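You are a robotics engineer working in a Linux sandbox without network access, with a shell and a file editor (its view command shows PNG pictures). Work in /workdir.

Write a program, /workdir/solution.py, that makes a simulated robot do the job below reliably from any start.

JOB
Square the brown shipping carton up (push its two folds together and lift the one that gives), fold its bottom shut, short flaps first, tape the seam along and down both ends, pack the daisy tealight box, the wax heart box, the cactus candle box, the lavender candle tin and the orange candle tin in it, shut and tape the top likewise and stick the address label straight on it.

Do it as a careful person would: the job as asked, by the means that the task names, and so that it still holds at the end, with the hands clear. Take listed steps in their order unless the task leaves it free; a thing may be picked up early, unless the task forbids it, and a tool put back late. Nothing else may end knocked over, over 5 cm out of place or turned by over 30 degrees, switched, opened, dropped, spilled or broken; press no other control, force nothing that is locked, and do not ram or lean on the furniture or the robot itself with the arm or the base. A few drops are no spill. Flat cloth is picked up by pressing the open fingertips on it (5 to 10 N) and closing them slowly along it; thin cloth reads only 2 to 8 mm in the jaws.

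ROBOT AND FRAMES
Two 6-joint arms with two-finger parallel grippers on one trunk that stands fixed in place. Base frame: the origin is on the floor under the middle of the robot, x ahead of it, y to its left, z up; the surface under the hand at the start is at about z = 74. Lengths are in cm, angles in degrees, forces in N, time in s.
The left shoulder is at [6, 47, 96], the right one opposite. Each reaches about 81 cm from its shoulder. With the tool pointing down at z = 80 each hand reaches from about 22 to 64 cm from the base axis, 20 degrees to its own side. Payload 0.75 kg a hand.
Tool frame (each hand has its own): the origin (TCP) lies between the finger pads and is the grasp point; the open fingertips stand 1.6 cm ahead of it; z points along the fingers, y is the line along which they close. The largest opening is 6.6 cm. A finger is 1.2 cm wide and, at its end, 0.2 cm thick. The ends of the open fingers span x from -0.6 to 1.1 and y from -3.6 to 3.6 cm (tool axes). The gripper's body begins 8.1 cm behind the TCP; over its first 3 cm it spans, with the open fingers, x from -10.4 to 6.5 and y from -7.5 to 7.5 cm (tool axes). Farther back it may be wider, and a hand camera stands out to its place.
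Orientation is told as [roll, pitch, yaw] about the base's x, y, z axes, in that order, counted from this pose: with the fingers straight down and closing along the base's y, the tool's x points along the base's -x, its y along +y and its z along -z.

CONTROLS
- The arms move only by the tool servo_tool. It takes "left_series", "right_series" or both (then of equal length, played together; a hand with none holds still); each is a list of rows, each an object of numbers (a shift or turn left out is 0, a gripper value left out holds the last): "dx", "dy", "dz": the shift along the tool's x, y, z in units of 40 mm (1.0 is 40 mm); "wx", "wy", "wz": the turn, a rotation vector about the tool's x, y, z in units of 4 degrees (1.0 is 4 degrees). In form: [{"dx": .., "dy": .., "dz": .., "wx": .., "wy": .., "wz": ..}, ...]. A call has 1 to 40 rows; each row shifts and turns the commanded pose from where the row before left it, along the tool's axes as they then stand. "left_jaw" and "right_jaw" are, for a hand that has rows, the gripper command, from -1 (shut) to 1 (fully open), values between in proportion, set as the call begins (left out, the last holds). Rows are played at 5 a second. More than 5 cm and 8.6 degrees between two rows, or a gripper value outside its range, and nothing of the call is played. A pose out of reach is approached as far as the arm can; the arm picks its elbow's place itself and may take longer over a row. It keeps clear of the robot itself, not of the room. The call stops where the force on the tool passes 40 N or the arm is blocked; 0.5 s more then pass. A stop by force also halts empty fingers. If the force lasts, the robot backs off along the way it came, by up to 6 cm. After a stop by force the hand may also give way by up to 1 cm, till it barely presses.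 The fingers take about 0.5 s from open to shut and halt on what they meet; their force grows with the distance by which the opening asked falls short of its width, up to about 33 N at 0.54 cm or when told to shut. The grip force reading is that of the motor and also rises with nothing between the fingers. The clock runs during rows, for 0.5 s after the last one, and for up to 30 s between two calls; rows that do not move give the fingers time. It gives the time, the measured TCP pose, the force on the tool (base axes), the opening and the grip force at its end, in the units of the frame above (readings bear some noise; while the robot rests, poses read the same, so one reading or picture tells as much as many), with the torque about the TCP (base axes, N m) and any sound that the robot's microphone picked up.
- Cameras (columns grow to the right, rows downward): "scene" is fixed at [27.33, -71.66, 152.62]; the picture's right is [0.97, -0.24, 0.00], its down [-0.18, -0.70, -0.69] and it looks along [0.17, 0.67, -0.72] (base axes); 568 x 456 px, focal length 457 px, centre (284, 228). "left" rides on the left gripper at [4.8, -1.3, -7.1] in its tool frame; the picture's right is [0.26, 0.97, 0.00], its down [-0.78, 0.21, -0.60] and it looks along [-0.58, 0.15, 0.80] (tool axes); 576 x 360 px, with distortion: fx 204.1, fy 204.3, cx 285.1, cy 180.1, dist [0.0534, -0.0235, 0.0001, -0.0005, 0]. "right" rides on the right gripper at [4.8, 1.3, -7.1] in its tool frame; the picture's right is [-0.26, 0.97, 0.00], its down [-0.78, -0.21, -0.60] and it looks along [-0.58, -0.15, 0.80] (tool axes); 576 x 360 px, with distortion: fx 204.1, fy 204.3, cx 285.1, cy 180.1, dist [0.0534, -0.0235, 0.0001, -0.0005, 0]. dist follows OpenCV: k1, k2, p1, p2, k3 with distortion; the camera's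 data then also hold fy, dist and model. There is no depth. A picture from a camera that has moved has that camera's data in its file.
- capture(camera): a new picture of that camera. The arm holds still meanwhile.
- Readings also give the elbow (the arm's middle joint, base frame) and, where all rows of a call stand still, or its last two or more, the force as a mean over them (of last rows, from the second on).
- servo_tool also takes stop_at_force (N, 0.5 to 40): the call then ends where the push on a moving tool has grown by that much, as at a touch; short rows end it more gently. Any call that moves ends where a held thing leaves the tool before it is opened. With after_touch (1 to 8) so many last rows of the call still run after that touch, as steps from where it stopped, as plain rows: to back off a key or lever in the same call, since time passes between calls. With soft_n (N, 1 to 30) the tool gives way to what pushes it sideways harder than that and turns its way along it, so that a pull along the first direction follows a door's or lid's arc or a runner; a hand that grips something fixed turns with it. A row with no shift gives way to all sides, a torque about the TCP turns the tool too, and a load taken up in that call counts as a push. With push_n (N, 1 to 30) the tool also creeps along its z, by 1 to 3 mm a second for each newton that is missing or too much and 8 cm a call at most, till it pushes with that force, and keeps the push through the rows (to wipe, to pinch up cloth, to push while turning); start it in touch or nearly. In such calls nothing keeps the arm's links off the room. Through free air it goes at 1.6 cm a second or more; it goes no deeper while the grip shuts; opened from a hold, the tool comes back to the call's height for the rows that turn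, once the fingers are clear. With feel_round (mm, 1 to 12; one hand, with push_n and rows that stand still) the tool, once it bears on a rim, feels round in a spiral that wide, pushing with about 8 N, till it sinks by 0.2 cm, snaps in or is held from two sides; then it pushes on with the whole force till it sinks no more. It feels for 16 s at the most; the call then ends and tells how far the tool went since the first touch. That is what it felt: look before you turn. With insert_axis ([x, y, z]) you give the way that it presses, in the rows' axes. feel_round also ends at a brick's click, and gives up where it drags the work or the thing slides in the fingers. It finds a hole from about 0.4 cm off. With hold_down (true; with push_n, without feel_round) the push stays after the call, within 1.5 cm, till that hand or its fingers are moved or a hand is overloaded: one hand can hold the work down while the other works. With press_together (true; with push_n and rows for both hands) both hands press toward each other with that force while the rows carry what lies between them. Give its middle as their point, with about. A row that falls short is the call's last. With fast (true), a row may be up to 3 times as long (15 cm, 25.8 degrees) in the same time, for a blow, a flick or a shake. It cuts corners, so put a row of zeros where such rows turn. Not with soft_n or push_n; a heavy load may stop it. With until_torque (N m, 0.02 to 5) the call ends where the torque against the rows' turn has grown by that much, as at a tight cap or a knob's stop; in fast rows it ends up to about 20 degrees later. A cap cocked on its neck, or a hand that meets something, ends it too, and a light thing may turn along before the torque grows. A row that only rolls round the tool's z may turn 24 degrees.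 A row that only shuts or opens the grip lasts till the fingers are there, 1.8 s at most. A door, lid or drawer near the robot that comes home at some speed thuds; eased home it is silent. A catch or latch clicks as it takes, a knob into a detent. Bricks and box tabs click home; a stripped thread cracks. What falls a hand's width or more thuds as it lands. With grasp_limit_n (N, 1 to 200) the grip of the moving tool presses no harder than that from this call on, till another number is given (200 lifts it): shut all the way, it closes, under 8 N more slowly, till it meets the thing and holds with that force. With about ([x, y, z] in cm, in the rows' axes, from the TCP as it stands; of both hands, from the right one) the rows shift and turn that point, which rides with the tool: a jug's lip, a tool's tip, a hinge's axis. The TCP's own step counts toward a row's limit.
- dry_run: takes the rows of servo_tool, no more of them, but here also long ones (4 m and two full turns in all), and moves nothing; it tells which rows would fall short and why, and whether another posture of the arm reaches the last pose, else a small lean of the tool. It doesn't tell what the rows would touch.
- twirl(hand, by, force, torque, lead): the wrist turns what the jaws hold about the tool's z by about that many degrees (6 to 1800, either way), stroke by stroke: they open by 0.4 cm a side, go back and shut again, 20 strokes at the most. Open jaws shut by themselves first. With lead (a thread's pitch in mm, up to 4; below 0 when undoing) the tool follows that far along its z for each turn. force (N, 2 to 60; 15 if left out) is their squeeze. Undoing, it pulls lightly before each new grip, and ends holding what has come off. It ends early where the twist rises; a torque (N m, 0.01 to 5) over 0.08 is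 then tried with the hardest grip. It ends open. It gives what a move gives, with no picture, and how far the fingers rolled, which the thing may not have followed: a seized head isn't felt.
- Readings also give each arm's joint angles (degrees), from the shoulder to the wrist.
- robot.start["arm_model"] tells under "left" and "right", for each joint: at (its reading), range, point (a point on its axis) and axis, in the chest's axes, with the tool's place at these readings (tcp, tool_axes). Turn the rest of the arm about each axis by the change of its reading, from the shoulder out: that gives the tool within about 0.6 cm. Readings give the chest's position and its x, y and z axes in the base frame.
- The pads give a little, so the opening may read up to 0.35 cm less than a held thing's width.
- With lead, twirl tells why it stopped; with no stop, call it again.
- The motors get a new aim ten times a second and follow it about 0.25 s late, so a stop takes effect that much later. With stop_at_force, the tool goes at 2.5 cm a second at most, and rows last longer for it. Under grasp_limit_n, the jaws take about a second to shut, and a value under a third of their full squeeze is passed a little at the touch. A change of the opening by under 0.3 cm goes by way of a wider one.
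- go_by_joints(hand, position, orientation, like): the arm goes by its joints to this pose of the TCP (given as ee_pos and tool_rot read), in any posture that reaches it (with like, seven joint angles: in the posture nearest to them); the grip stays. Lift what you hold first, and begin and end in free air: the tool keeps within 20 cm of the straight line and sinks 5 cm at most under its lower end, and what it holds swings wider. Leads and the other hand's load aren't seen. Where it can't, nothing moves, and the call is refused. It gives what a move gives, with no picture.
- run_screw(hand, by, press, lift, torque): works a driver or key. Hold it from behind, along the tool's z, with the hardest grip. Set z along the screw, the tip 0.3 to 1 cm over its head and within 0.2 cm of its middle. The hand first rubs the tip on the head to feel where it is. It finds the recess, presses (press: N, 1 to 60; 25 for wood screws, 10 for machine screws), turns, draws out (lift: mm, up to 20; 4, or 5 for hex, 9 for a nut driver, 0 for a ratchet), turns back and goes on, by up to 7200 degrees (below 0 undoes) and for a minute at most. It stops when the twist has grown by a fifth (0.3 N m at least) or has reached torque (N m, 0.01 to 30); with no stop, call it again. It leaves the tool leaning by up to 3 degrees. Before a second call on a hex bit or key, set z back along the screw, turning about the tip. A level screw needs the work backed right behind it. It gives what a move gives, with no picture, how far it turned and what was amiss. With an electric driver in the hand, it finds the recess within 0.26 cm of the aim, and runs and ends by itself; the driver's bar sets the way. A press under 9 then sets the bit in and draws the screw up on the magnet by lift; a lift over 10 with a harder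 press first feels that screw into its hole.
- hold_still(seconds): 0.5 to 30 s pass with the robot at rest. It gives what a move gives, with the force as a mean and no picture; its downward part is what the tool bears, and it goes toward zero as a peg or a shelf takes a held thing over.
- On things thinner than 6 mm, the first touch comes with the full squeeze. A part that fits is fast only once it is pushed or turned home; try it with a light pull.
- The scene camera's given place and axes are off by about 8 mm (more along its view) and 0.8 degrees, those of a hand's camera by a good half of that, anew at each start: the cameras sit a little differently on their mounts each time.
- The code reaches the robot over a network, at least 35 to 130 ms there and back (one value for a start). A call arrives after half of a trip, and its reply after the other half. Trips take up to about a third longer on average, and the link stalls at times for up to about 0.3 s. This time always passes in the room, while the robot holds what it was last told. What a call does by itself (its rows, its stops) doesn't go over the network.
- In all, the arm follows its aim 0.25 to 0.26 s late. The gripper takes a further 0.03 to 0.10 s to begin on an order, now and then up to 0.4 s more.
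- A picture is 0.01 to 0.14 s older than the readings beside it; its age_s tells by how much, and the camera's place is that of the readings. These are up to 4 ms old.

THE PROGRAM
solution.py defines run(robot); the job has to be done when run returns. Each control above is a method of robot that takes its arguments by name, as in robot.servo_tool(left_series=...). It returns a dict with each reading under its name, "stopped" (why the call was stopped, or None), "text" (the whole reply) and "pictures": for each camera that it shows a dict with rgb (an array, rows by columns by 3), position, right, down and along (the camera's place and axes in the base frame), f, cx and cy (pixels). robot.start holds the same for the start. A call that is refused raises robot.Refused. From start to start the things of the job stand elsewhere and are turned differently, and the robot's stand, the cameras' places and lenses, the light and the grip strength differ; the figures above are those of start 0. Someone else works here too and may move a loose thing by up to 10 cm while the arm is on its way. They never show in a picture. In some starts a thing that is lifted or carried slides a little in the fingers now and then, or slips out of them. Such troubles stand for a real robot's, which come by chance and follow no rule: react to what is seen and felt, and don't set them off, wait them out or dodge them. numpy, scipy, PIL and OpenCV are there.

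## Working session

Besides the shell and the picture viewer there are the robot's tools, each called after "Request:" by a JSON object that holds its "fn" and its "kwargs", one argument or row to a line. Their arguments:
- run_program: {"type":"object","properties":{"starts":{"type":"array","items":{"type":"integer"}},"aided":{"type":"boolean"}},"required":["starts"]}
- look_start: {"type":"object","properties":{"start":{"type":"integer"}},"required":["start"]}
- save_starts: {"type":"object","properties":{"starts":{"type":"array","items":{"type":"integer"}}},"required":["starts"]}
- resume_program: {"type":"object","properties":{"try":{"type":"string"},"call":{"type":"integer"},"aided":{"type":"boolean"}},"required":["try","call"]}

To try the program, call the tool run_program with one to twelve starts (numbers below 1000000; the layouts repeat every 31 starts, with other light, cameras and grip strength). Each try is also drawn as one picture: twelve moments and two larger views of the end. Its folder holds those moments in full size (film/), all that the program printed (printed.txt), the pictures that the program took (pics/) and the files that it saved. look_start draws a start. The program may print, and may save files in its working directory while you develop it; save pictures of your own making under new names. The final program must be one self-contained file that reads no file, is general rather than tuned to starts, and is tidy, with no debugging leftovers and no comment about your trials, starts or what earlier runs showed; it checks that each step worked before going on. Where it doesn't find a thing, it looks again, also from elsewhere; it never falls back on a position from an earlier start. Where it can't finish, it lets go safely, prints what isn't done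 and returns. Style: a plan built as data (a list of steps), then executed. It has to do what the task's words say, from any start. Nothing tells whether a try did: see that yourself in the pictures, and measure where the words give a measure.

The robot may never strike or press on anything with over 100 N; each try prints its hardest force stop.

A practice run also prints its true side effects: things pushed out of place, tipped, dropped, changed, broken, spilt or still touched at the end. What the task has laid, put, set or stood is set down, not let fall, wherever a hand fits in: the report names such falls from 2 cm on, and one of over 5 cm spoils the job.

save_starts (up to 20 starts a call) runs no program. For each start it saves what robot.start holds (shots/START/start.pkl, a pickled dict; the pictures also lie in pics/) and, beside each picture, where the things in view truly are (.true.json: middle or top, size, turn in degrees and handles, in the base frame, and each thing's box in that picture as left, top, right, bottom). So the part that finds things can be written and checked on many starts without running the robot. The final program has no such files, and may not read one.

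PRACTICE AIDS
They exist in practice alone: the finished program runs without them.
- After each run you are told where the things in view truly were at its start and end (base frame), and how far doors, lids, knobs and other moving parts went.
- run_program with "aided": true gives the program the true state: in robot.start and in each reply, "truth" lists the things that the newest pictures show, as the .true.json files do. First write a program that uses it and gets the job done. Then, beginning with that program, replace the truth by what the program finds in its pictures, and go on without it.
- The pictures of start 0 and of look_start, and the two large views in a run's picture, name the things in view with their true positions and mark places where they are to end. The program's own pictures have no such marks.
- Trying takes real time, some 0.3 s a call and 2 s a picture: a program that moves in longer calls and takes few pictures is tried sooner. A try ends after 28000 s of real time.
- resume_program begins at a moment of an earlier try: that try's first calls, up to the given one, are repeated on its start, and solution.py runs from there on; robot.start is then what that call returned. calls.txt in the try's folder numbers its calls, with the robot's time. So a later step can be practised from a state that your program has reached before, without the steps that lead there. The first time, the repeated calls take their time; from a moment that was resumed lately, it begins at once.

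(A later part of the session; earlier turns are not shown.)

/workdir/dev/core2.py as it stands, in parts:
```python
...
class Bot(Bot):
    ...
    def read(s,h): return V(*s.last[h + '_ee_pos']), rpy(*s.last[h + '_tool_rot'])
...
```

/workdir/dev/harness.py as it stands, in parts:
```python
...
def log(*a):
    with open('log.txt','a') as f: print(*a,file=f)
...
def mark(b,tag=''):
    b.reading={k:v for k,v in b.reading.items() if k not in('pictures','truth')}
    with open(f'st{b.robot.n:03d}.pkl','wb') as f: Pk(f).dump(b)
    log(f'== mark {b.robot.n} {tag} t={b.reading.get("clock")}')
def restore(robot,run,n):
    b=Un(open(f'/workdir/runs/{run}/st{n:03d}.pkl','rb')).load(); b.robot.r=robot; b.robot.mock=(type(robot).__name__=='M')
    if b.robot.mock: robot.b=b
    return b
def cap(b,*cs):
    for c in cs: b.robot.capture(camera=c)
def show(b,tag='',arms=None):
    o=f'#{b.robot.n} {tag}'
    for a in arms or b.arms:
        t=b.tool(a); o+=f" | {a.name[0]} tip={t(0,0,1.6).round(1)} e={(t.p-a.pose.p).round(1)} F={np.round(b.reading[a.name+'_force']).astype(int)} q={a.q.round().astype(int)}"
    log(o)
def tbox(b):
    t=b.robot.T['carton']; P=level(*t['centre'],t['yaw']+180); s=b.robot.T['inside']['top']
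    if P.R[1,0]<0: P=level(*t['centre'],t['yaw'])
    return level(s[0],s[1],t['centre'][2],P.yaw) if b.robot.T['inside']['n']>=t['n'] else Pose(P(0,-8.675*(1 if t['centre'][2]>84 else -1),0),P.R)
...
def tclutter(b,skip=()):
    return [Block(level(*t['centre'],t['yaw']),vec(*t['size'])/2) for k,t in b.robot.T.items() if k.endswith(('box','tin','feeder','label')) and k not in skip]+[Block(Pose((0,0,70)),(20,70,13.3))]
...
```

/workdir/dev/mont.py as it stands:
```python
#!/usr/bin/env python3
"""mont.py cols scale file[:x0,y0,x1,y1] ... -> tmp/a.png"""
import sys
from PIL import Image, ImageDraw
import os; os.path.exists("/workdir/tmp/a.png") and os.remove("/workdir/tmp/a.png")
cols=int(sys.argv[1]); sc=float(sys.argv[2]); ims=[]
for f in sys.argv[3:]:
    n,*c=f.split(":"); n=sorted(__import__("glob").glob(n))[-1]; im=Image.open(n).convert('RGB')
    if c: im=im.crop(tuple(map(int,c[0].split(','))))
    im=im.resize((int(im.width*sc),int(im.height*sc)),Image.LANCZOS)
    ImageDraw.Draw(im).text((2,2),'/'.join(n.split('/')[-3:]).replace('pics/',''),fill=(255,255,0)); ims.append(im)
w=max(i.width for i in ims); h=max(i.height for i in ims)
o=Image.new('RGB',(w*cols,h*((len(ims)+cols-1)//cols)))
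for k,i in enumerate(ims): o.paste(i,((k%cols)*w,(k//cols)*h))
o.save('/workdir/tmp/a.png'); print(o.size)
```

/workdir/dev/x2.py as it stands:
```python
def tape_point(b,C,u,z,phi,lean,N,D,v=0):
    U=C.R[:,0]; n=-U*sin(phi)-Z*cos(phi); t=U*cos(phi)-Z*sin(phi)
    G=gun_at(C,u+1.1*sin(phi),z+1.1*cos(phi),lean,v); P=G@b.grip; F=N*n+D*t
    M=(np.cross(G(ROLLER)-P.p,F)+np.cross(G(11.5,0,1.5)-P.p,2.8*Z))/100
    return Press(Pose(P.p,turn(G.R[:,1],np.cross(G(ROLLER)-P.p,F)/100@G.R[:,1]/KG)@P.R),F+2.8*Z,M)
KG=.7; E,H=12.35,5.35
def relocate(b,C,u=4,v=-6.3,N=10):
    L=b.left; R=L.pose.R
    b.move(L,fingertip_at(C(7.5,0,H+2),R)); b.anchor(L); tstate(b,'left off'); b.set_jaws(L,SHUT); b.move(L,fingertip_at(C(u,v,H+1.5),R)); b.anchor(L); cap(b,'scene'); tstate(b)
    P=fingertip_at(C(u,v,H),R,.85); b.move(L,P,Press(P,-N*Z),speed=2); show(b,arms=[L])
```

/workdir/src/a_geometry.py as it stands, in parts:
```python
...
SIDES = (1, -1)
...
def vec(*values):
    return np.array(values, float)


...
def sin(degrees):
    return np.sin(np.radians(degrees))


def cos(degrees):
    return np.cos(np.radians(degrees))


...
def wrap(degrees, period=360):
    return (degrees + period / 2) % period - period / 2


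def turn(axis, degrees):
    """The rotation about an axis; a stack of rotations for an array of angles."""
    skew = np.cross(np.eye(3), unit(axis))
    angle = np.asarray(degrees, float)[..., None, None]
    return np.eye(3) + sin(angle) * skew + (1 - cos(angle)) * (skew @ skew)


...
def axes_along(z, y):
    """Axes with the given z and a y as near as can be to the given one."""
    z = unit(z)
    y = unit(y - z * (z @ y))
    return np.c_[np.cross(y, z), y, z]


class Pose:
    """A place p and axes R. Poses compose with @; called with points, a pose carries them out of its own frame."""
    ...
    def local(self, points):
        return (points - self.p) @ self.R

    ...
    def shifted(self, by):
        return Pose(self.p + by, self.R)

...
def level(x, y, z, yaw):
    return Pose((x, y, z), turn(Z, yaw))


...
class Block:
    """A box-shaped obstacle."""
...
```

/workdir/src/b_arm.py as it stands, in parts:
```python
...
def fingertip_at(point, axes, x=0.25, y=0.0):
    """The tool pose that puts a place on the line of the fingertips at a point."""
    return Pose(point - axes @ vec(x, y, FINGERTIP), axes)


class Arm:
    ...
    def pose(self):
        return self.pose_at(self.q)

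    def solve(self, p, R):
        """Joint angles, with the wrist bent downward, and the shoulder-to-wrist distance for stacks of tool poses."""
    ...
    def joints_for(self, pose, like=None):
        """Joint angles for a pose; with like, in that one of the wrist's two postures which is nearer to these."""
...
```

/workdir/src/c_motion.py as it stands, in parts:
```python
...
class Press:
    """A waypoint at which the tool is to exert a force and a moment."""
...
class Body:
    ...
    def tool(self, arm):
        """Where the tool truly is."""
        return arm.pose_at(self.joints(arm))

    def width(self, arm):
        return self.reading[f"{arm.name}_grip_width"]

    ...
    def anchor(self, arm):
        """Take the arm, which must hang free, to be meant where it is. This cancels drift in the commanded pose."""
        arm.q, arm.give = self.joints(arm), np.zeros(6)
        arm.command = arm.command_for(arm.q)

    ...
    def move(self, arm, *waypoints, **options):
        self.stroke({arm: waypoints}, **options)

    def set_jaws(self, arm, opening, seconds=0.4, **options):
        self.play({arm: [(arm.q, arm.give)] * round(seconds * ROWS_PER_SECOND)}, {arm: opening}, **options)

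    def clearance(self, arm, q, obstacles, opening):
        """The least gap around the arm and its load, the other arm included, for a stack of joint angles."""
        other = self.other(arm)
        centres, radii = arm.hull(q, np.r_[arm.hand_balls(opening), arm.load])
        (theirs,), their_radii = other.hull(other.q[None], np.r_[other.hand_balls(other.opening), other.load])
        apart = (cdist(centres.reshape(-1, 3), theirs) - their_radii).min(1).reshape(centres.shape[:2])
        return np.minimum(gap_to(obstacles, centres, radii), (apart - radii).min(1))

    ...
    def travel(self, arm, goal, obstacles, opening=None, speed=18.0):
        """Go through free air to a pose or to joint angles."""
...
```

View /workdir/tmp/a.png

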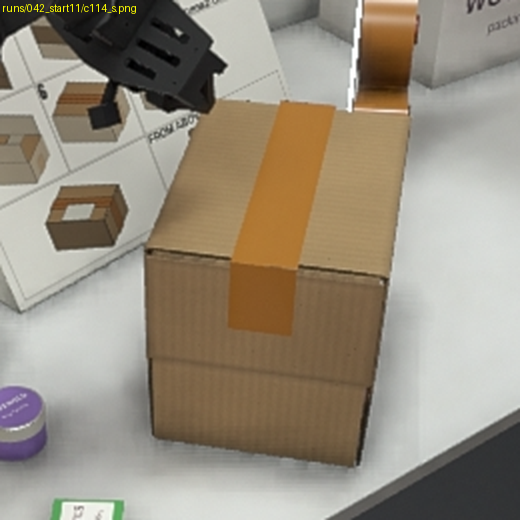

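```bash
cd /workdir
python3 - <<'E'
import json,glob,numpy as np
t=json.load(open(glob.glob('shots/11/**/*scene*.true.json',recursive=True)[0]))
t=t if isinstance(t,list) else t.get('things',t)
for x in t:
    if 'label' in x['name'] or 'inside' in x['name']: print(x)
for s in range(31):
    T={}
    for f in glob.glob(f'shots/{s}/**/*.true.json',recursive=True):
        t=json.load(open(f)); t=t if isinstance(t,list) else t.get('things',t)
        for x in t: T[x['name']]=x
    o=f'{s:2d}'
    for k in('brown shipping carton','daisy tealight box','wax heart box','cactus candle box','lavender candle tin','orange candle tin','address label'):
        if k not in T: o+=' | -'; continue
        c=T[k]['centre']; o+=f" |{c[0]:3.0f},{c[1]:3.0f}"+(f",{T[k]['yaw']:4.0f}" if 'tin' not in k else '')+(f" d{np.hypot(c[0]-6,c[1]-47):.0f}" if 'carton' not in k else '')
    print(o)
E
cat > dev/x3.py <<'E'
def main(robot):
    b=restore(robot,'042_start11',114); R=b.right; L=b.left; C=tbox(b)
    g=pickle.load(open('/workdir/runs/033_start11/cmds.pkl','rb'))[65][1]['red tape gun']; G=Pose(g['handles'][0],turn(Z,g['yaw'])@turn(X,-90)); log(g)
    obs=tclutter(b)+[Block(C.shifted(-4.2*Z),(12.35,8.85,9.4))]
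    P=G@Pose((4.5,.7,0),axes_along(vec(sin(35),cos(35),0),-Z))
    b.travel(R,P.shifted(9*Z),obs); b.move(R,P,speed=4); show(b,arms=[R]); log(b.robot.T['red tape gun']); b.set_jaws(R,5); R.load=np.zeros((0,4)); b.move(R,P.shifted(10*Z)); b.anchor(R); cap(b,'right'); log(b.robot.T['red tape gun']); mark(b)
    t=b.robot.T['address label']; F=level(*t['centre'],t['yaw']+90); d=F.R[:,0]
    for s in SIDES: log(L.solve(F(-5.4,0,0),axes_along(d*cos(30)-Z*sin(30),s*Z)),L.solve(C(6,-4,8),axes_along(-C.R[:,0]-Z,s*Z)))
    A=axes_along(d*cos(30)-Z*sin(30),Z)
    b.travel(L,fingertip_at(F(-8,0,.3),A),obs,3); cap(b,'left','scene')
    b.move(L,fingertip_at(F(-3.9,0,-.1),A),speed=3); show(b,arms=[L]); cap(b,'left','scene'); mark(b)
    b.set_jaws(L,0,.8); log(b.width(L)); cap(b,'left','scene')
    for p in((-5,0,1),(-8,0,3),(-12,0,6),(-15,0,12)): b.move(L,fingertip_at(F(*p),A),speed=3); show(b,arms=[L]); cap(b,'scene'); log(b.robot.T['address label'])
    cap(b,'left'); mark(b)
E
N=30 dev/b x1.py x2.py x3.py | grep -v name
```

```text
{'name': 'brown shipping carton inside', 'top': [37.3, -11.9, 82.8], 'size': [22.8, 15.8], 'yaw': -84.0}
{'name': 'address label', 'centre': [57.1, 12.1, 81.5], 'size': [7.6, 11.4, 0.0], 'yaw': -80.0, 'tilt': 0, 'foot_top_z': [81.4, 81.6], 'box': [118, 174, 196, 224]}
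{'name': 'label feeder', 'centre': [59.7, 12.6, 77.7], 'size': [12.0, 11.8, 7.5], 'yaw': -80.0, 'tilt': 0, 'foot_top_z': [74.0, 81.5], 'box': [99, 164, 198, 254]}
 0 | 44,-13, -73 | 44, 22,-118 d46 | 34, 15,  15 d42 | 49, 12, 119 d55 | 31,  6 d48 | 59, 24 d58 | 59, 12, -92 d63
 1 | 44,-14, -72 | 41, 21, 111 d43 | 30, 24, 120 d34 | 30,  9, -74 d45 | 41, 10 d51 | 53, 24 d53 | 54, 12, -83 d60
 2 | 38,-17, -66 | 40, 12, -99 d48 | 30, 15, -34 d40 | 29,  6, -87 d47 | 48,  6 d58 | 48, 18 d51 | 60,  8,-102 d66
 3 | 50, -3, -79 | 49, 28, -32 d47 | 37, 28,  90 d36 | 41, 15, 174 d48 | 52, 18 d55 | 64, 31 d60 | 64, 19,-105 d65
 4 | 41, -9, -90 | 46, 24, -33 d46 | 34, 24, -17 d36 | 36, 11, -90 d47 | 45, 11 d53 | 62, 27 d60 | 58, 15,-102 d61
 5 | 49,-11, -95 | 51, 18, 110 d54 | 39, 20,  85 d43 | 41, 11, 176 d50 | 33, -4 d58 | 68, 21 d68 | 63,  8, -72 d69
 6 | 41,-14, -86 | 46, 22, -91 d47 | 35, 19,  26 d40 | 34,  8,-143 d48 | 48,  8 d58 | 56, 24 d55 | 58, 12, -94 d62
 7 | 46,-12, -80 | 45, 24, 152 d45 | 60, 27,  18 d58 | 34, 10, 175 d46 | 46,  9 d55 | 32, 22 d36 | 60, 13, -77 d64
 8 | 38,-11, -91 | 43, 20,-132 d46 | 33, 24, -93 d35 | 37,  8, -27 d50 | 46,  8 d56 | 58, 24 d57 | 59, 11, -98 d64
 9 | - | 40, 16,  93 d46 | 30, 14, -80 d41 | 31,  2, -76 d51 | 45,  1 d60 | 56, 14 d60 | 57,  2, -91 d68
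10 | 50, -4, -90 | 45, 27, -87 d44 | 37, 31,  -7 d35 | 33, 15,-177 d42 | 48, 14 d54 | 60, 31 d56 | 61, 18, -90 d62
11 | 42,-12, -84 | 42, 22, -75 d44 | 34, 25, -82 d35 | 32, 12, -38 d44 | 46,  9 d55 | 60, 25 d58 | 57, 12, -80 d62
12 | 45,-10,-105 | 43, 15,-172 d49 | 32, 23,  -4 d36 | 33, 12, -24 d44 | 59, 25 d58 | 49, 26 d48 | 57, 12, -84 d62
13 | 49,-13, -97 | 49, 24, 166 d49 | 30, 23, -76 d34 | 40,  5,  30 d54 | 42, 15 d48 | 61, 24 d60 | 56, 12,-120 d61
14 | - | 46, 16, -99 d50 | 35, 13,-177 d45 | 36,  2,  97 d54 | 46,  7 d57 | 56, 21 d56 | 61,  8, -90 d67
15 | 45, -8, -90 | 40, 22, -87 d42 | 60, 26, 102 d58 | 29, 12, 106 d42 | 46, 12 d53 | 49, 27 d47 | 56, 13, -90 d60
16 | 43,-11,-102 | 44, 22, -90 d45 | 33, 27, 156 d34 | 31, 10,  18 d45 | 41, 10 d51 | 56, 25 d55 | 60, 12, -98 d64
17 | 50,-17, -97 | 43, 17, -81 d48 | 33, 17, 102 d41 | 40,  4, -49 d55 | 49,  2 d62 | 60, 19 d60 | 60,  8, -90 d67
18 | 40,-12, -82 | 40, 20, -25 d43 | 29, 15, -85 d39 | 30,  6,-100 d47 | 44,  6 d56 | 54, 25 d53 | 53, 11, -80 d59
19 | - | 44, 28, -94 d42 | 35, 23, -31 d38 | 38, 12,  35 d48 | 50, 14 d55 | 52, 29 d50 | 62, 17, -94 d63
20 | 37,-20, -65 | 40, 14, -81 d47 | 30, 13,  89 d41 | 32,  1,  94 d52 | 45,  2 d60 | 49, 14 d54 | 60,  5,-126 d69
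21 | - | 40, 10,  85 d51 | 31, 10, -54 d45 | 32, -2, -49 d56 | 47, -2 d64 | 51, 15 d56 | 56,  3, -90 d66
22 | 42, -1, -91 | 43, 30,-119 d40 | 33, 28, 169 d33 | 35, 18,  12 d42 | 44, 18 d48 | 61, 29 d58 | 58, 17, -94 d60
23 | 34,-16, -75 | 37, 14,  92 d45 | 29, 19, -86 d36 | 31,  4, 165 d50 | 40,  4 d54 | 52, 20 d53 | 49,  8, -90 d58
24 | 44, -6, -89 | 50, 31,  -7 d47 | 38, 27, -48 d38 | 35, 13, 159 d44 | 43, 13 d51 | 72, 30 d69 | 61, 16, -77 d63
25 | 39,-14, -90 | 45, 23, -91 d45 | 36, 26,  75 d37 | 32, 14,-109 d42 | 43, 11 d52 | 57, 26 d55 | 57, 13, -96 d61
26 | - | 48, 16, -94 d52 | 41, 18, -89 d46 | 34,  6,-172 d49 | 48,  6 d59 | 65, 19 d66 | 62,  6,-101 d69
27 | 39,-11, -71 | 40, 20, 103 d43 | 64, 24,-168 d62 | 31,  9, 102 d46 | 41,  8 d52 | 31, 24 d34 | 51, 13, -97 d57
28 | 48,-14, -92 | 40, 17, -87 d46 | 32, 16, -87 d40 | 32,  6, -87 d49 | 45,  5 d57 | 51, 23 d51 | 56,  8, -90 d63
29 | 44,-14, -73 | 51, 18, 176 d54 | 36, 12, -28 d46 | 46,  9, -84 d55 | 53,  9 d61 | 64, 20 d64 | 63,  7, -96 d70
30 | 50,-14, -90 | 46, 20, 145 d48 | 37, 16, -87 d43 | 34,  8,  51 d49 | 46,  6 d58 | 63, 19 d64 | 61,  8, -90 d67
#116  | r tip=[ 44.3 -56.1  74.9] e=[0. 0. 0.] F=[-8  2 -3] q=[-24  26 131 101  23  41]
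== mark 119  t=252.2
(array([ 52.18,  48.46,  83.55, -82.48,  50.58,  31.72]), np.float64(48.94311732190322)) (array([ 58.8 ,  34.37,  70.7 , -14.78,  31.29, -69.62]), np.float64(52.63141177851143))
(array([  52.18,   48.46,   83.55,  -82.48,   50.58, -148.28]), np.float64(48.94311732190322)) (array([ 58.8 ,  34.37,  70.7 , -14.78,  31.29, 110.38]), np.float64(52.63141177851143))
#123  | l tip=[53.3 11.2 81.4] e=[0. 0. 0.] F=[ 8 -8  0] q=[ 52  48  83 -82  51  30]
== mark 125  t=259.0
0.28
#129  | l tip=[52.2 11.  82.5] e=[0. 0. 0.] F=[ 8 -8  0] q=[ 53  46  85 -81  52  30]
#131  | l tip=[49.3 10.5 84.5] e=[0. 0. 0.] F=[ 8 -8  0] q=[ 57  41  89 -79  54  30]
#133  | l tip=[45.3  9.8 87.5] e=[0. 0. 0.] F=[ 8 -8  0] q=[ 61  36  93 -75  58  29]
#135  | l tip=[42.4  9.2 93.5] e=[0. 0. 0.] F=[ 8 -8  0] q=[ 65  28  94 -70  63  22]
== mark 137  t=269.5
wall 1 cpu 3
```

```bash
cd /workdir && python3 - <<'E'
s=open('dev/x3.py').read()
i=s.index('    for s in SIDES: log'); j=s.index('    b.travel(L,')
s=s[:i]+'''    A=axes_along(d*cos(40)-Z*sin(40),Z)
    for x in(-8,-3.9): log('clear',b.clearance(L,L.joints_for(fingertip_at(F(x,0,0),A))[None],obs[-1:],3))
'''+s[j:]
open('dev/x3.py','w').write(s.replace('F(-8,0,.3)','F(-6.7,0,.3)'))
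E
N=30 dev/b x1.py x2.py x3.py | grep -E 'clear|ABORT'
```

```text
clear [-2.76]
clear [0.71]
```

```bash
cd /workdir && sed -i 's/A=axes_along(d\*cos(40)-Z\*sin(40),Z)/A=axes_along(d*cos(35)-Z*sin(35),-Z)/; s/for p in((-5,0,1),(-8,0,3),(-12,0,6),(-15,0,12))/for p in((-5,0,1),(-7,0,4),(-9,2,9),(-11,4,14))/' dev/x3.py; N=30 dev/b x1.py x2.py x3.py | grep -E 'clear|ABORT|tip'
```

```text
#116  | r tip=[ 44.3 -56.1  74.9] e=[0. 0. 0.] F=[-8  2 -3] q=[-24  26 131 101  23  41]
clear [3.22]
clear [5.21]
#124  | l tip=[53.2 11.7 81.4] e=[0. 0. 0.] F=[ 8 -8  0] q=[  51   46   83  -75   48 -156]
#130  | l tip=[52.1 11.5 82.5] e=[0. 0. 0.] F=[ 8 -8  0] q=[  52   44   85  -74   49 -156]
#132  | l tip=[50.2 11.1 85.5] e=[0. 0. 0.] F=[ 8 -8  0] q=[  54   39   88  -71   51 -158]
#134  | l tip=[47.8 12.8 90.5] e=[0. 0. 0.] F=[ 8 -8  0] q=[  55   29   94  -69   53 -162]
#136  | l tip=[45.5 14.4 95.5] e=[0. 0. 0.] F=[ 8 -8  0] q=[  57   20   98  -65   56 -167]
```

Request:
{"fn": "resume_program", "kwargs": {
  "try": "042_start11",
  "call": 114,
  "aided": true
}}

```text
start 11: the program ran to its end; ended at 277 s after 24 calls; force stops 0; side effects: parcel label is still touched; picture: runs/043_start11/film.png
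truly, at the start (base frame, cm): brown shipping carton middle [41.7, -11.5, 74.2], turned -84.0 degrees; daisy tealight box middle [42.2, 21.9, 75.2], turned -75.0 degrees; brown shipping carton inside top [37.3, -11.9, 82.8], turned -84.0 degrees; wax heart box middle [33.7, 25.1, 75.3], turned -82.0 degrees; cactus candle box middle [31.8, 11.5, 76.0], turned -38.0 degrees; lavender candle tin middle [46.2, 9.4, 75.9], turned -85.0 degrees; orange candle tin middle [59.5, 24.9, 75.9], turned 122.0 degrees; address label middle [57.1, 12.1, 81.5], turned -80.0 degrees; brown shipping carton left bottom flap middle [32.4, -8.9, 74.9], turned to 0.0 degrees (shut 90.0, open 0.0); brown shipping carton front bottom flap middle [32.4, -12.4, 74.2], turned to 0.0 degrees (shut 90.0, open 0.0); brown shipping carton left wall middle [41.4, -8.0, 74.9], turned to 2.0 degrees (shut 90.0, open 0.0); brown shipping carton back bottom flap middle [34.0, -29.3, 75.2], turned to 0.0 degrees (shut 90.0, open 0.0); brown shipping carton left top flap middle [50.3, -7.1, 74.9], turned to 0.0 degrees (shut 90.0, open 0.0); label feeder middle [59.7, 12.6, 77.7], turned -80.0 degrees; brown shipping carton front top flap middle [51.1, -10.6, 74.2], turned to 0.0 degrees (shut 90.0, open 0.0); brown shipping carton back wall middle [43.4, -28.4, 75.2], turned to 178.0 degrees (shut 90.0, open 0.0)
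truly, at the end (base frame, cm): brown shipping carton middle [35.3, -20.4, 87.6], turned -48.0 degrees; daisy tealight box middle [42.2, 21.9, 75.2], turned -75.0 degrees; brown shipping carton inside top [41.7, -14.5, 92.1], turned -48.0 degrees; wax heart box middle [33.7, 25.1, 75.3], turned -82.0 degrees; cactus candle box middle [31.8, 11.5, 76.0], turned -38.0 degrees; lavender candle tin middle [46.2, 9.4, 75.9], turned -85.0 degrees; orange candle tin middle [59.5, 24.9, 75.9], turned 122.0 degrees; address label middle [47.9, 14.9, 93.1], turned -79.0 degrees; red tape gun middle [47.3, -53.3, 76.9], turned 18.0 degrees; brown shipping carton left wall middle [33.6, -5.4, 87.6], turned to 90.2 degrees (shut 90.0, open 0.0); brown shipping carton left bottom flap middle [36.5, -8.6, 92.3], turned to 90.0 degrees (shut 90.0, open 0.0); label feeder middle [59.7, 12.6, 77.7], turned -80.0 degrees; brown shipping carton back wall middle [48.1, -8.6, 87.6], turned to 89.8 degrees (shut 90.0, open 0.0); brown shipping carton back bottom flap middle [44.9, -11.5, 92.7], turned to 90.3 degrees (shut 90.0, open 0.0); brown shipping carton left top flap middle [33.6, -5.4, 78.7], turned to -0.0 degrees (shut 90.0, open 0.0); brown shipping carton back top flap middle [48.0, -8.8, 78.3], turned to 2.1 degrees (shut 90.0, open 0.0)
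truly, parts that move: brown shipping carton left bottom flap turns from 90 (shut) to 0 (open) degrees: 0 at the start, 0 to 90 on the way, 90 at the end; brown shipping carton front bottom flap turns from 90 (shut) to 0 (open) degrees: 0 at the start, 0 to 90.2 on the way, 90.1 at the end; brown shipping carton left wall turns from 90 (shut) to 0 (open) degrees: 2 at the start, 2 to 90.2 on the way, 90.2 at the end; brown shipping carton back bottom flap turns from 90 (shut) to 0 (open) degrees: 0 at the start, 0 to 90.3 on the way, 90.3 at the end; brown shipping carton left top flap turns from 90 (shut) to 0 (open) degrees: 0 at the start, 0 to 0 on the way, -0 at the end; brown shipping carton front top flap turns from 90 (shut) to 0 (open) degrees: 0 at the start, 0 to 0 on the way, 0 at the end; brown shipping carton back wall turns from 90 (shut) to 0 (open) degrees: 178 at the start, 89.8 to 178 on the way, 89.8 at the end; brown shipping carton back top flap turns from 90 (shut) to 0 (open) degrees: 1.2 at the start, 1.2 to 2.1 on the way, 2.1 at the end
```

```bash
cd /workdir && dev/lg | sed "s/'//g; s/, box.*//"; python3 dev/mont.py 4 2 $(ls $(dev/last)c*_s.png | sed 's/$/:70,100,250,270/')
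```

```text
{name: red tape gun, centre: [47.4, -53.3, 76.9], size: [30.7, 12.5, 5.8], yaw: 18.0, tilt: 0, foot_top_z: [74.0, 79.8], handles: [[39.1, -57.8, 76.9]], n: 4}
#116 | r tip=[44.6 -56.2 75.3] e=[0.4 -0.1 0.4] F=[-7 2 6] q=[-24 26 131 101 23 41]
{name: red tape gun, centre: [47.2, -53.3, 76.9], size: [30.7, 12.5, 5.8], yaw: 18.0, tilt: 0, foot_top_z: [74.0, 79.9], handles: [[38.9, -57.7, 77.0]], n: 116}
{name: red tape gun, centre: [47.3, -53.3, 76.9], size: [30.7, 12.5, 5.8], yaw: 18.0, tilt: 0, foot_top_z: [74.0, 79.8], handles: [[38.9, -57.8, 76.9]], n: 119}
== mark 119 t=252.8
clear [3.22]
clear [5.21]
#124 | l tip=[53.4 11.4 81.7] e=[0.2 -0.2 0.3] F=[-7 8 4] q=[51 46 83 -75 48 -156]
== mark 126 t=265.6
0.02
#130 | l tip=[52.4 11.4 83.3] e=[0.3 -0. 0.8] F=[8 -9 -6] q=[52 44 85 -74 49 -156]
{name: address label, centre: [55.9, 12.2, 82.9], size: [7.6, 11.4, 0.0], yaw: -80.0, tilt: 10, foot_top_z: [81.5, 84.4], n: 131}
#132 | l tip=[50.3 11. 86.1] e=[0.1 -0.1 0.6] F=[7 -10 -6] q=[54 39 88 -71 51 -158]
{name: address label, centre: [53.5, 11.7, 84.4], size: [7.6, 11.4, 0.0], yaw: -79.0, tilt: 30, foot_top_z: [81.5, 87.2], n: 133}
#134 | l tip=[47.9 12.7 91.] e=[0. -0.1 0.5] F=[8 -8 -5] q=[55 29 94 -69 53 -162]
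{name: address label, centre: [50.3, 13.3, 88.1], size: [7.6, 11.4, 0.0], yaw: -79.0, tilt: 47, foot_top_z: [84.2, 92.1], n: 135}
#136 | l tip=[45.6 14.3 96.] e=[0.1 -0.1 0.5] F=[7 -9 -4] q=[57 20 98 -65 56 -167]
{name: address label, centre: [47.9, 14.9, 93.1], size: [7.6, 11.4, 0.0], yaw: -79.0, tilt: 47, foot_top_z: [89.1, 97.0], n: 137}
== mark 138 t=277.1
wall 33 cpu 4
(1440, 680)
```

View /workdir/tmp/a.png

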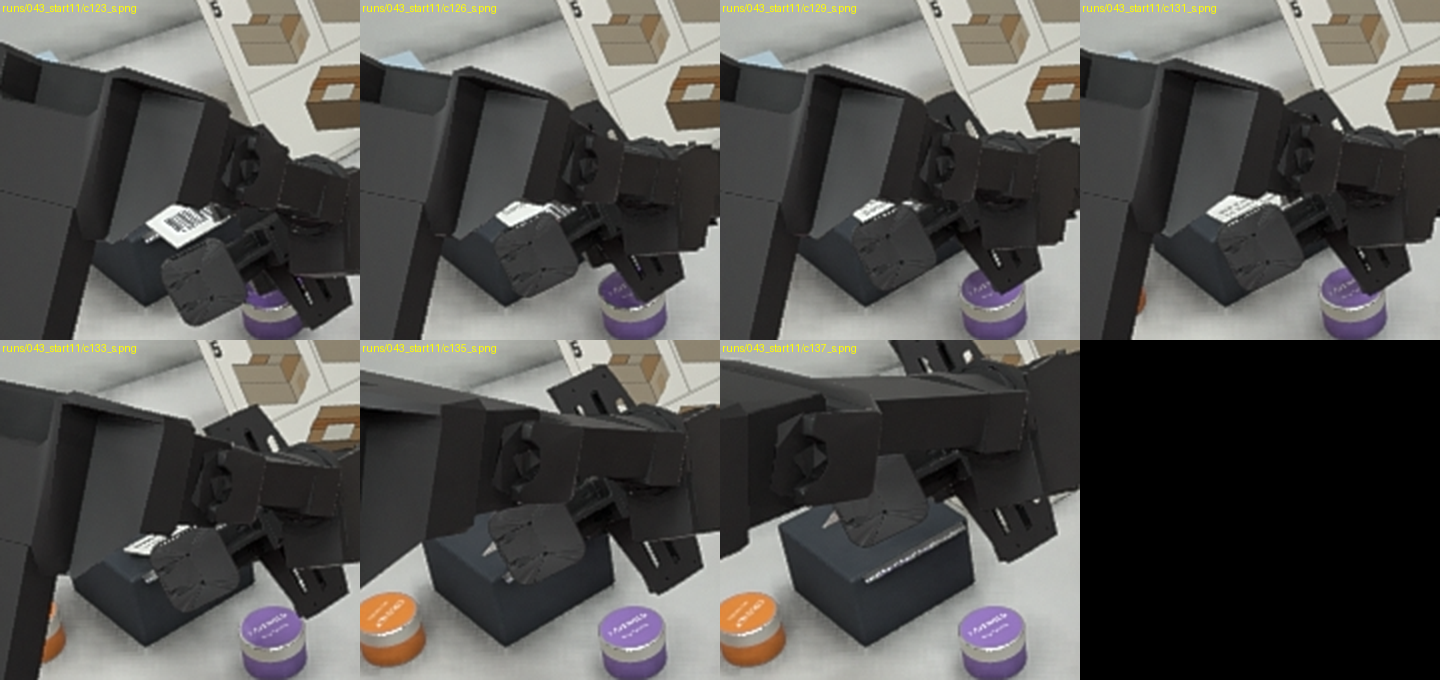

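```bash
cd /workdir; cat > dev/x3.py <<'E'
def lab(b,C,tag=''):
    t=b.robot.T['address label']; log(f"#{b.robot.n} {tag} n{t['n']} {C.local(t['centre']).round(1)} yaw {wrap(t['yaw']-C.yaw-90,180)} tilt {t['tilt']} z {vec(*t['foot_top_z'])-C.p[2]} tips",[C.local(b.tool(a)(.25,0,1.6)).round(1) for a in b.arms],tbox(b).p.round(1),b.heard)
def main(robot):
    b=restore(robot,'043_start11',138); R=b.right; L=b.left; C=tbox(b); U=C.R[:,0]; H=5.2
    obs=tclutter(b,['address label'])+[Block(C.shifted(-4.2*Z),(12.35,8.85,9.4))]
    A=axes_along(-U-Z,-Z); v=4.1; L.load=np.array([(0,0,5,4),(0,0,9,4)])
    b.travel(L,fingertip_at(C(1.5,v,H+11),A),obs); cap(b,'scene','left'); lab(b,C)
    B=axes_along(-Z+.45*U,C.R[:,1]); B=min((B,B@turn(Z,180)),key=lambda B:abs(R.solve(C(0,v,H+2),B)[0][5]))
    b.travel(R,fingertip_at(C(-12,v,H+4),B),obs,4); cap(b,'right'); mark(b)
    for a in(55,40,25,12,4):
        b.move(L,fingertip_at(C(-3.7+9.5*cos(a),v,H+9.5*sin(a)),A),speed=3); cap(b,'right'); lab(b,C,a)
    b.move(R,fingertip_at(C(-2,v,H+2),B)); P=lambda u:Press(fingertip_at(C(u,v,H+.25),B),-8*Z)
    b.move(R,P(-2),speed=3); lab(b,C,'press'); b.move(R,P(1),speed=3); lab(b,C,'wipe'); cap(b,'right'); log(b.clearance(R,R.q[None],[],4)); mark(b)
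    b.set_jaws(L,1); lab(b,C,'open'); b.move(L,L.pose.shifted(4*U+1.5*Z),speed=2); cap(b,'right'); lab(b,C,'off')
    b.move(L,L.pose.shifted(8*U+4*Z)); b.move(R,P(7),speed=3); lab(b,C,'wipe'); b.move(R,fingertip_at(C(5,v,H+4),B),fingertip_at(C(-8,v,H+6),B)); cap(b,'right','scene'); lab(b,C); mark(b)
E
N=30 dev/b x1.py x2.py x3.py | grep -E '^\[|ABORT|mark'
```

```text
ABORT Trouble('the left arm does not reach [ 37.1 -15.1 104.9] (joints [ 66.  55.  14. -14.  68. 108.])') [('main', "b.travel(L,fingertip_at(C(1.5,v,H+11),A),obs); cap(b,'scene'"), ('travel', 'goal = 
```

```bash
cd /workdir && sed -i 's/A=axes_along(-U-Z,-Z)/A=axes_along(-U-.75*Z,-Z)/; s/C(1.5,v,H+11)/C(3.5,v,H+10)/; s/C(-3.7+9.5/C(-1.7+9.5/; s/C(-2,v,H+2)/C(0,v,H+2)/; s/P(-2)/P(0)/; s/P(1),/P(3),/; s/P(7)/P(9)/' dev/x3.py; N=30 dev/b x1.py x2.py x3.py | grep -E '^\[|ABORT|mark'
```

```text
== mark 144  t=292.4
[-0.9]
== mark 158  t=306.4
== mark 166  t=320.5
```

```bash
cd /workdir && sed -i 's/-Z+.45\*U/-Z+.7*U/; s/C(-12,v,H+4)/C(-9,v,H+4)/' dev/x3.py; N=30 dev/b x1.py x2.py x3.py | grep -E '^\[|ABORT|mark'
```

```text
== mark 144  t=292.4
[-0.87]
== mark 158  t=306.0
== mark 166  t=320.1
```

Request:
{"fn": "resume_program", "kwargs": {
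  "try": "043_start11",
  "call": 138,
  "aided": true
}}

```text
start 11: the program ran to its end; ended at 322 s after 28 calls; force stops 0; side effects: none; picture: runs/044_start11/film.png
truly, at the start (base frame, cm): brown shipping carton middle [41.7, -11.5, 74.2], turned -84.0 degrees; daisy tealight box middle [42.2, 21.9, 75.2], turned -75.0 degrees; brown shipping carton inside top [37.3, -11.9, 82.8], turned -84.0 degrees; wax heart box middle [33.7, 25.1, 75.3], turned -82.0 degrees; cactus candle box middle [31.8, 11.5, 76.0], turned -38.0 degrees; lavender candle tin middle [46.2, 9.4, 75.9], turned -85.0 degrees; orange candle tin middle [59.5, 24.9, 75.9], turned 122.0 degrees; address label middle [57.1, 12.1, 81.5], turned -80.0 degrees; brown shipping carton left bottom flap middle [32.4, -8.9, 74.9], turned to 0.0 degrees (shut 90.0, open 0.0); brown shipping carton front bottom flap middle [32.4, -12.4, 74.2], turned to 0.0 degrees (shut 90.0, open 0.0); brown shipping carton left wall middle [41.4, -8.0, 74.9], turned to 2.0 degrees (shut 90.0, open 0.0); brown shipping carton back bottom flap middle [34.0, -29.3, 75.2], turned to 0.0 degrees (shut 90.0, open 0.0); brown shipping carton left top flap middle [50.3, -7.1, 74.9], turned to 0.0 degrees (shut 90.0, open 0.0); label feeder middle [59.7, 12.6, 77.7], turned -80.0 degrees; brown shipping carton front top flap middle [51.1, -10.6, 74.2], turned to 0.0 degrees (shut 90.0, open 0.0); brown shipping carton back wall middle [43.4, -28.4, 75.2], turned to 178.0 degrees (shut 90.0, open 0.0)
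truly, at the end (base frame, cm): brown shipping carton middle [31.3, -16.1, 87.6], turned -49.0 degrees; daisy tealight box middle [42.2, 21.9, 75.2], turned -75.0 degrees; brown shipping carton inside top [37.9, -10.4, 92.1], turned -49.0 degrees; wax heart box middle [33.7, 25.1, 75.3], turned -82.0 degrees; cactus candle box middle [31.8, 11.5, 76.0], turned -38.0 degrees; lavender candle tin middle [46.2, 9.4, 75.9], turned -85.0 degrees; orange candle tin middle [59.5, 24.9, 75.9], turned 122.0 degrees; address label middle [32.1, -9.0, 93.0], turned -139.0 degrees; brown shipping carton right bottom flap middle [43.0, -16.3, 92.3], turned to 89.9 degrees (shut 90.0, open 0.0); brown shipping carton left bottom flap middle [32.8, -4.4, 92.3], turned to 89.9 degrees (shut 90.0, open 0.0); brown shipping carton right wall middle [45.8, -19.6, 87.6], turned to 90.2 degrees (shut 90.0, open 0.0); brown shipping carton left wall middle [30.0, -1.1, 87.6], turned to 90.2 degrees (shut 90.0, open 0.0); brown shipping carton front bottom flap middle [34.6, -13.2, 92.7], turned to 90.1 degrees (shut 90.0, open 0.0); brown shipping carton back bottom flap middle [41.2, -7.5, 92.7], turned to 90.1 degrees (shut 90.0, open 0.0); brown shipping carton right top flap middle [45.8, -19.6, 78.7], turned to -0.0 degrees (shut 90.0, open 0.0); brown shipping carton left top flap middle [30.0, -1.1, 78.7], turned to -0.0 degrees (shut 90.0, open 0.0)
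truly, parts that move: brown shipping carton left bottom flap turns from 90 (shut) to 0 (open) degrees: 0 at the start, 0 to 90 on the way, 89.9 at the end; brown shipping carton front bottom flap turns from 90 (shut) to 0 (open) degrees: 0 at the start, 0 to 90.1 on the way, 90.1 at the end; brown shipping carton left wall turns from 90 (shut) to 0 (open) degrees: 2 at the start, 2 to 90.2 on the way, 90.2 at the end; brown shipping carton back bottom flap turns from 90 (shut) to 0 (open) degrees: 0 at the start, 0 to 90.3 on the way, 90.1 at the end; brown shipping carton left top flap turns from 90 (shut) to 0 (open) degrees: 0 at the start, 0 to 0 on the way, -0 at the end; brown shipping carton front top flap turns from 90 (shut) to 0 (open) degrees: 0 at the start, 0 to 1.7 on the way, 1.2 at the end; brown shipping carton back wall turns from 90 (shut) to 0 (open) degrees: 178 at the start, 89.8 to 178 on the way, 89.8 at the end; brown shipping carton right bottom flap turns from 90 (shut) to 0 (open) degrees: 90 at the start, 89.9 to 90 on the way, 89.9 at the end
```

```bash
cd /workdir && dev/lg | sed "s/array//g"; python3 dev/mont.py 4 .6 $(ls $(dev/last)c*.png)
```

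```text
#142 n142 [1.1 3.7 12.5] yaw 1.0 tilt 48 z [8.4 16.6] tips [([3.3, 4.2, 15.4]), ([-33.3, 25.4, -1.3])] [41.7 -14.5 87.6] 
== mark 144 t=293.6
#146 55 n146 [1.9 3.6 10.3] yaw 1.0 tilt 49 z [6.2 14.5] tips [([4. , 4. , 13.3]), ([-9. , 4. , 8.9])] [41.7 -14.5 87.6] 
#148 40 n148 [3.3 3.5 9.] yaw 1.0 tilt 43 z [5.3 12.8] tips [([5.8, 4. , 11.7]), ([-9. , 3.9, 8.9])] [41.7 -14.5 87.6] 
#150 25 n150 [4. 3.4 8.] yaw 1.0 tilt 28 z [5.3 10.7] tips [([7.1, 3.9, 9.6]), ([-9. , 3.9, 8.9])] [41.7 -14.5 87.6] 
#152 12 n152 [4.4 3.4 7.1] yaw 0.0 tilt 16 z [5.3 8.9] tips [([7.7, 3.9, 7.8]), ([-9. , 3.9, 8.9])] [41.7 -14.5 87.6] 
#154 4 n154 [4.3 3.6 6.4] yaw 1.0 tilt 1 z [5.3 7.5] tips [([7.7, 4. , 6.5]), ([-9. , 3.9, 8.9])] [41.9 -14.7 87.6] 
#156 press n156 [4.3 3.4 6.4] yaw 1.0 tilt 0 z [5.3 7.5] tips [([7.7, 3.9, 6.4]), ([-0. , 4.4, 5.7])] [41.9 -14.7 87.6] 
#157 wipe n157 [4.3 3.6 6.4] yaw 1.0 tilt 0 z [5.3 7.5] tips [([7.8, 4. , 6.4]), ([2. , 4.4, 5.7])] [41.9 -14.7 87.6] 
[-0.87]
== mark 158 t=307.6
#159 open n159 [4.6 3.6 6.] yaw 1.0 tilt 0 z [5.3 6.7] tips [([7.9, 4.1, 6.1]), ([2.5, 4.4, 5.7])] [41.8 -14.7 87.6] 
#161 off n161 [4.7 3.6 5.4] yaw 0.0 tilt 0 z [5.3 5.5] tips [([12. , 4. , 7.7]), ([2.5, 4.4, 5.7])] [41.8 -14.7 87.6] 
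#163 wipe n163 [10.6 3.4 5.4] yaw -1.0 tilt 0 z [5.3 5.5] tips [([20. , 3.9, 11.5]), ([8.5, 4.4, 5.7])] [37.9 -10.4 87.6] 
#166 n166 [10.5 3.5 5.4] yaw -1.0 tilt 0 z [5.3 5.5] tips [([20.1, 3.9, 11.5]), ([-8. , 4.3, 11.2])] [37.9 -10.4 87.6] 
== mark 166 t=321.7
wall 46 cpu 3
(1380, 819)
```

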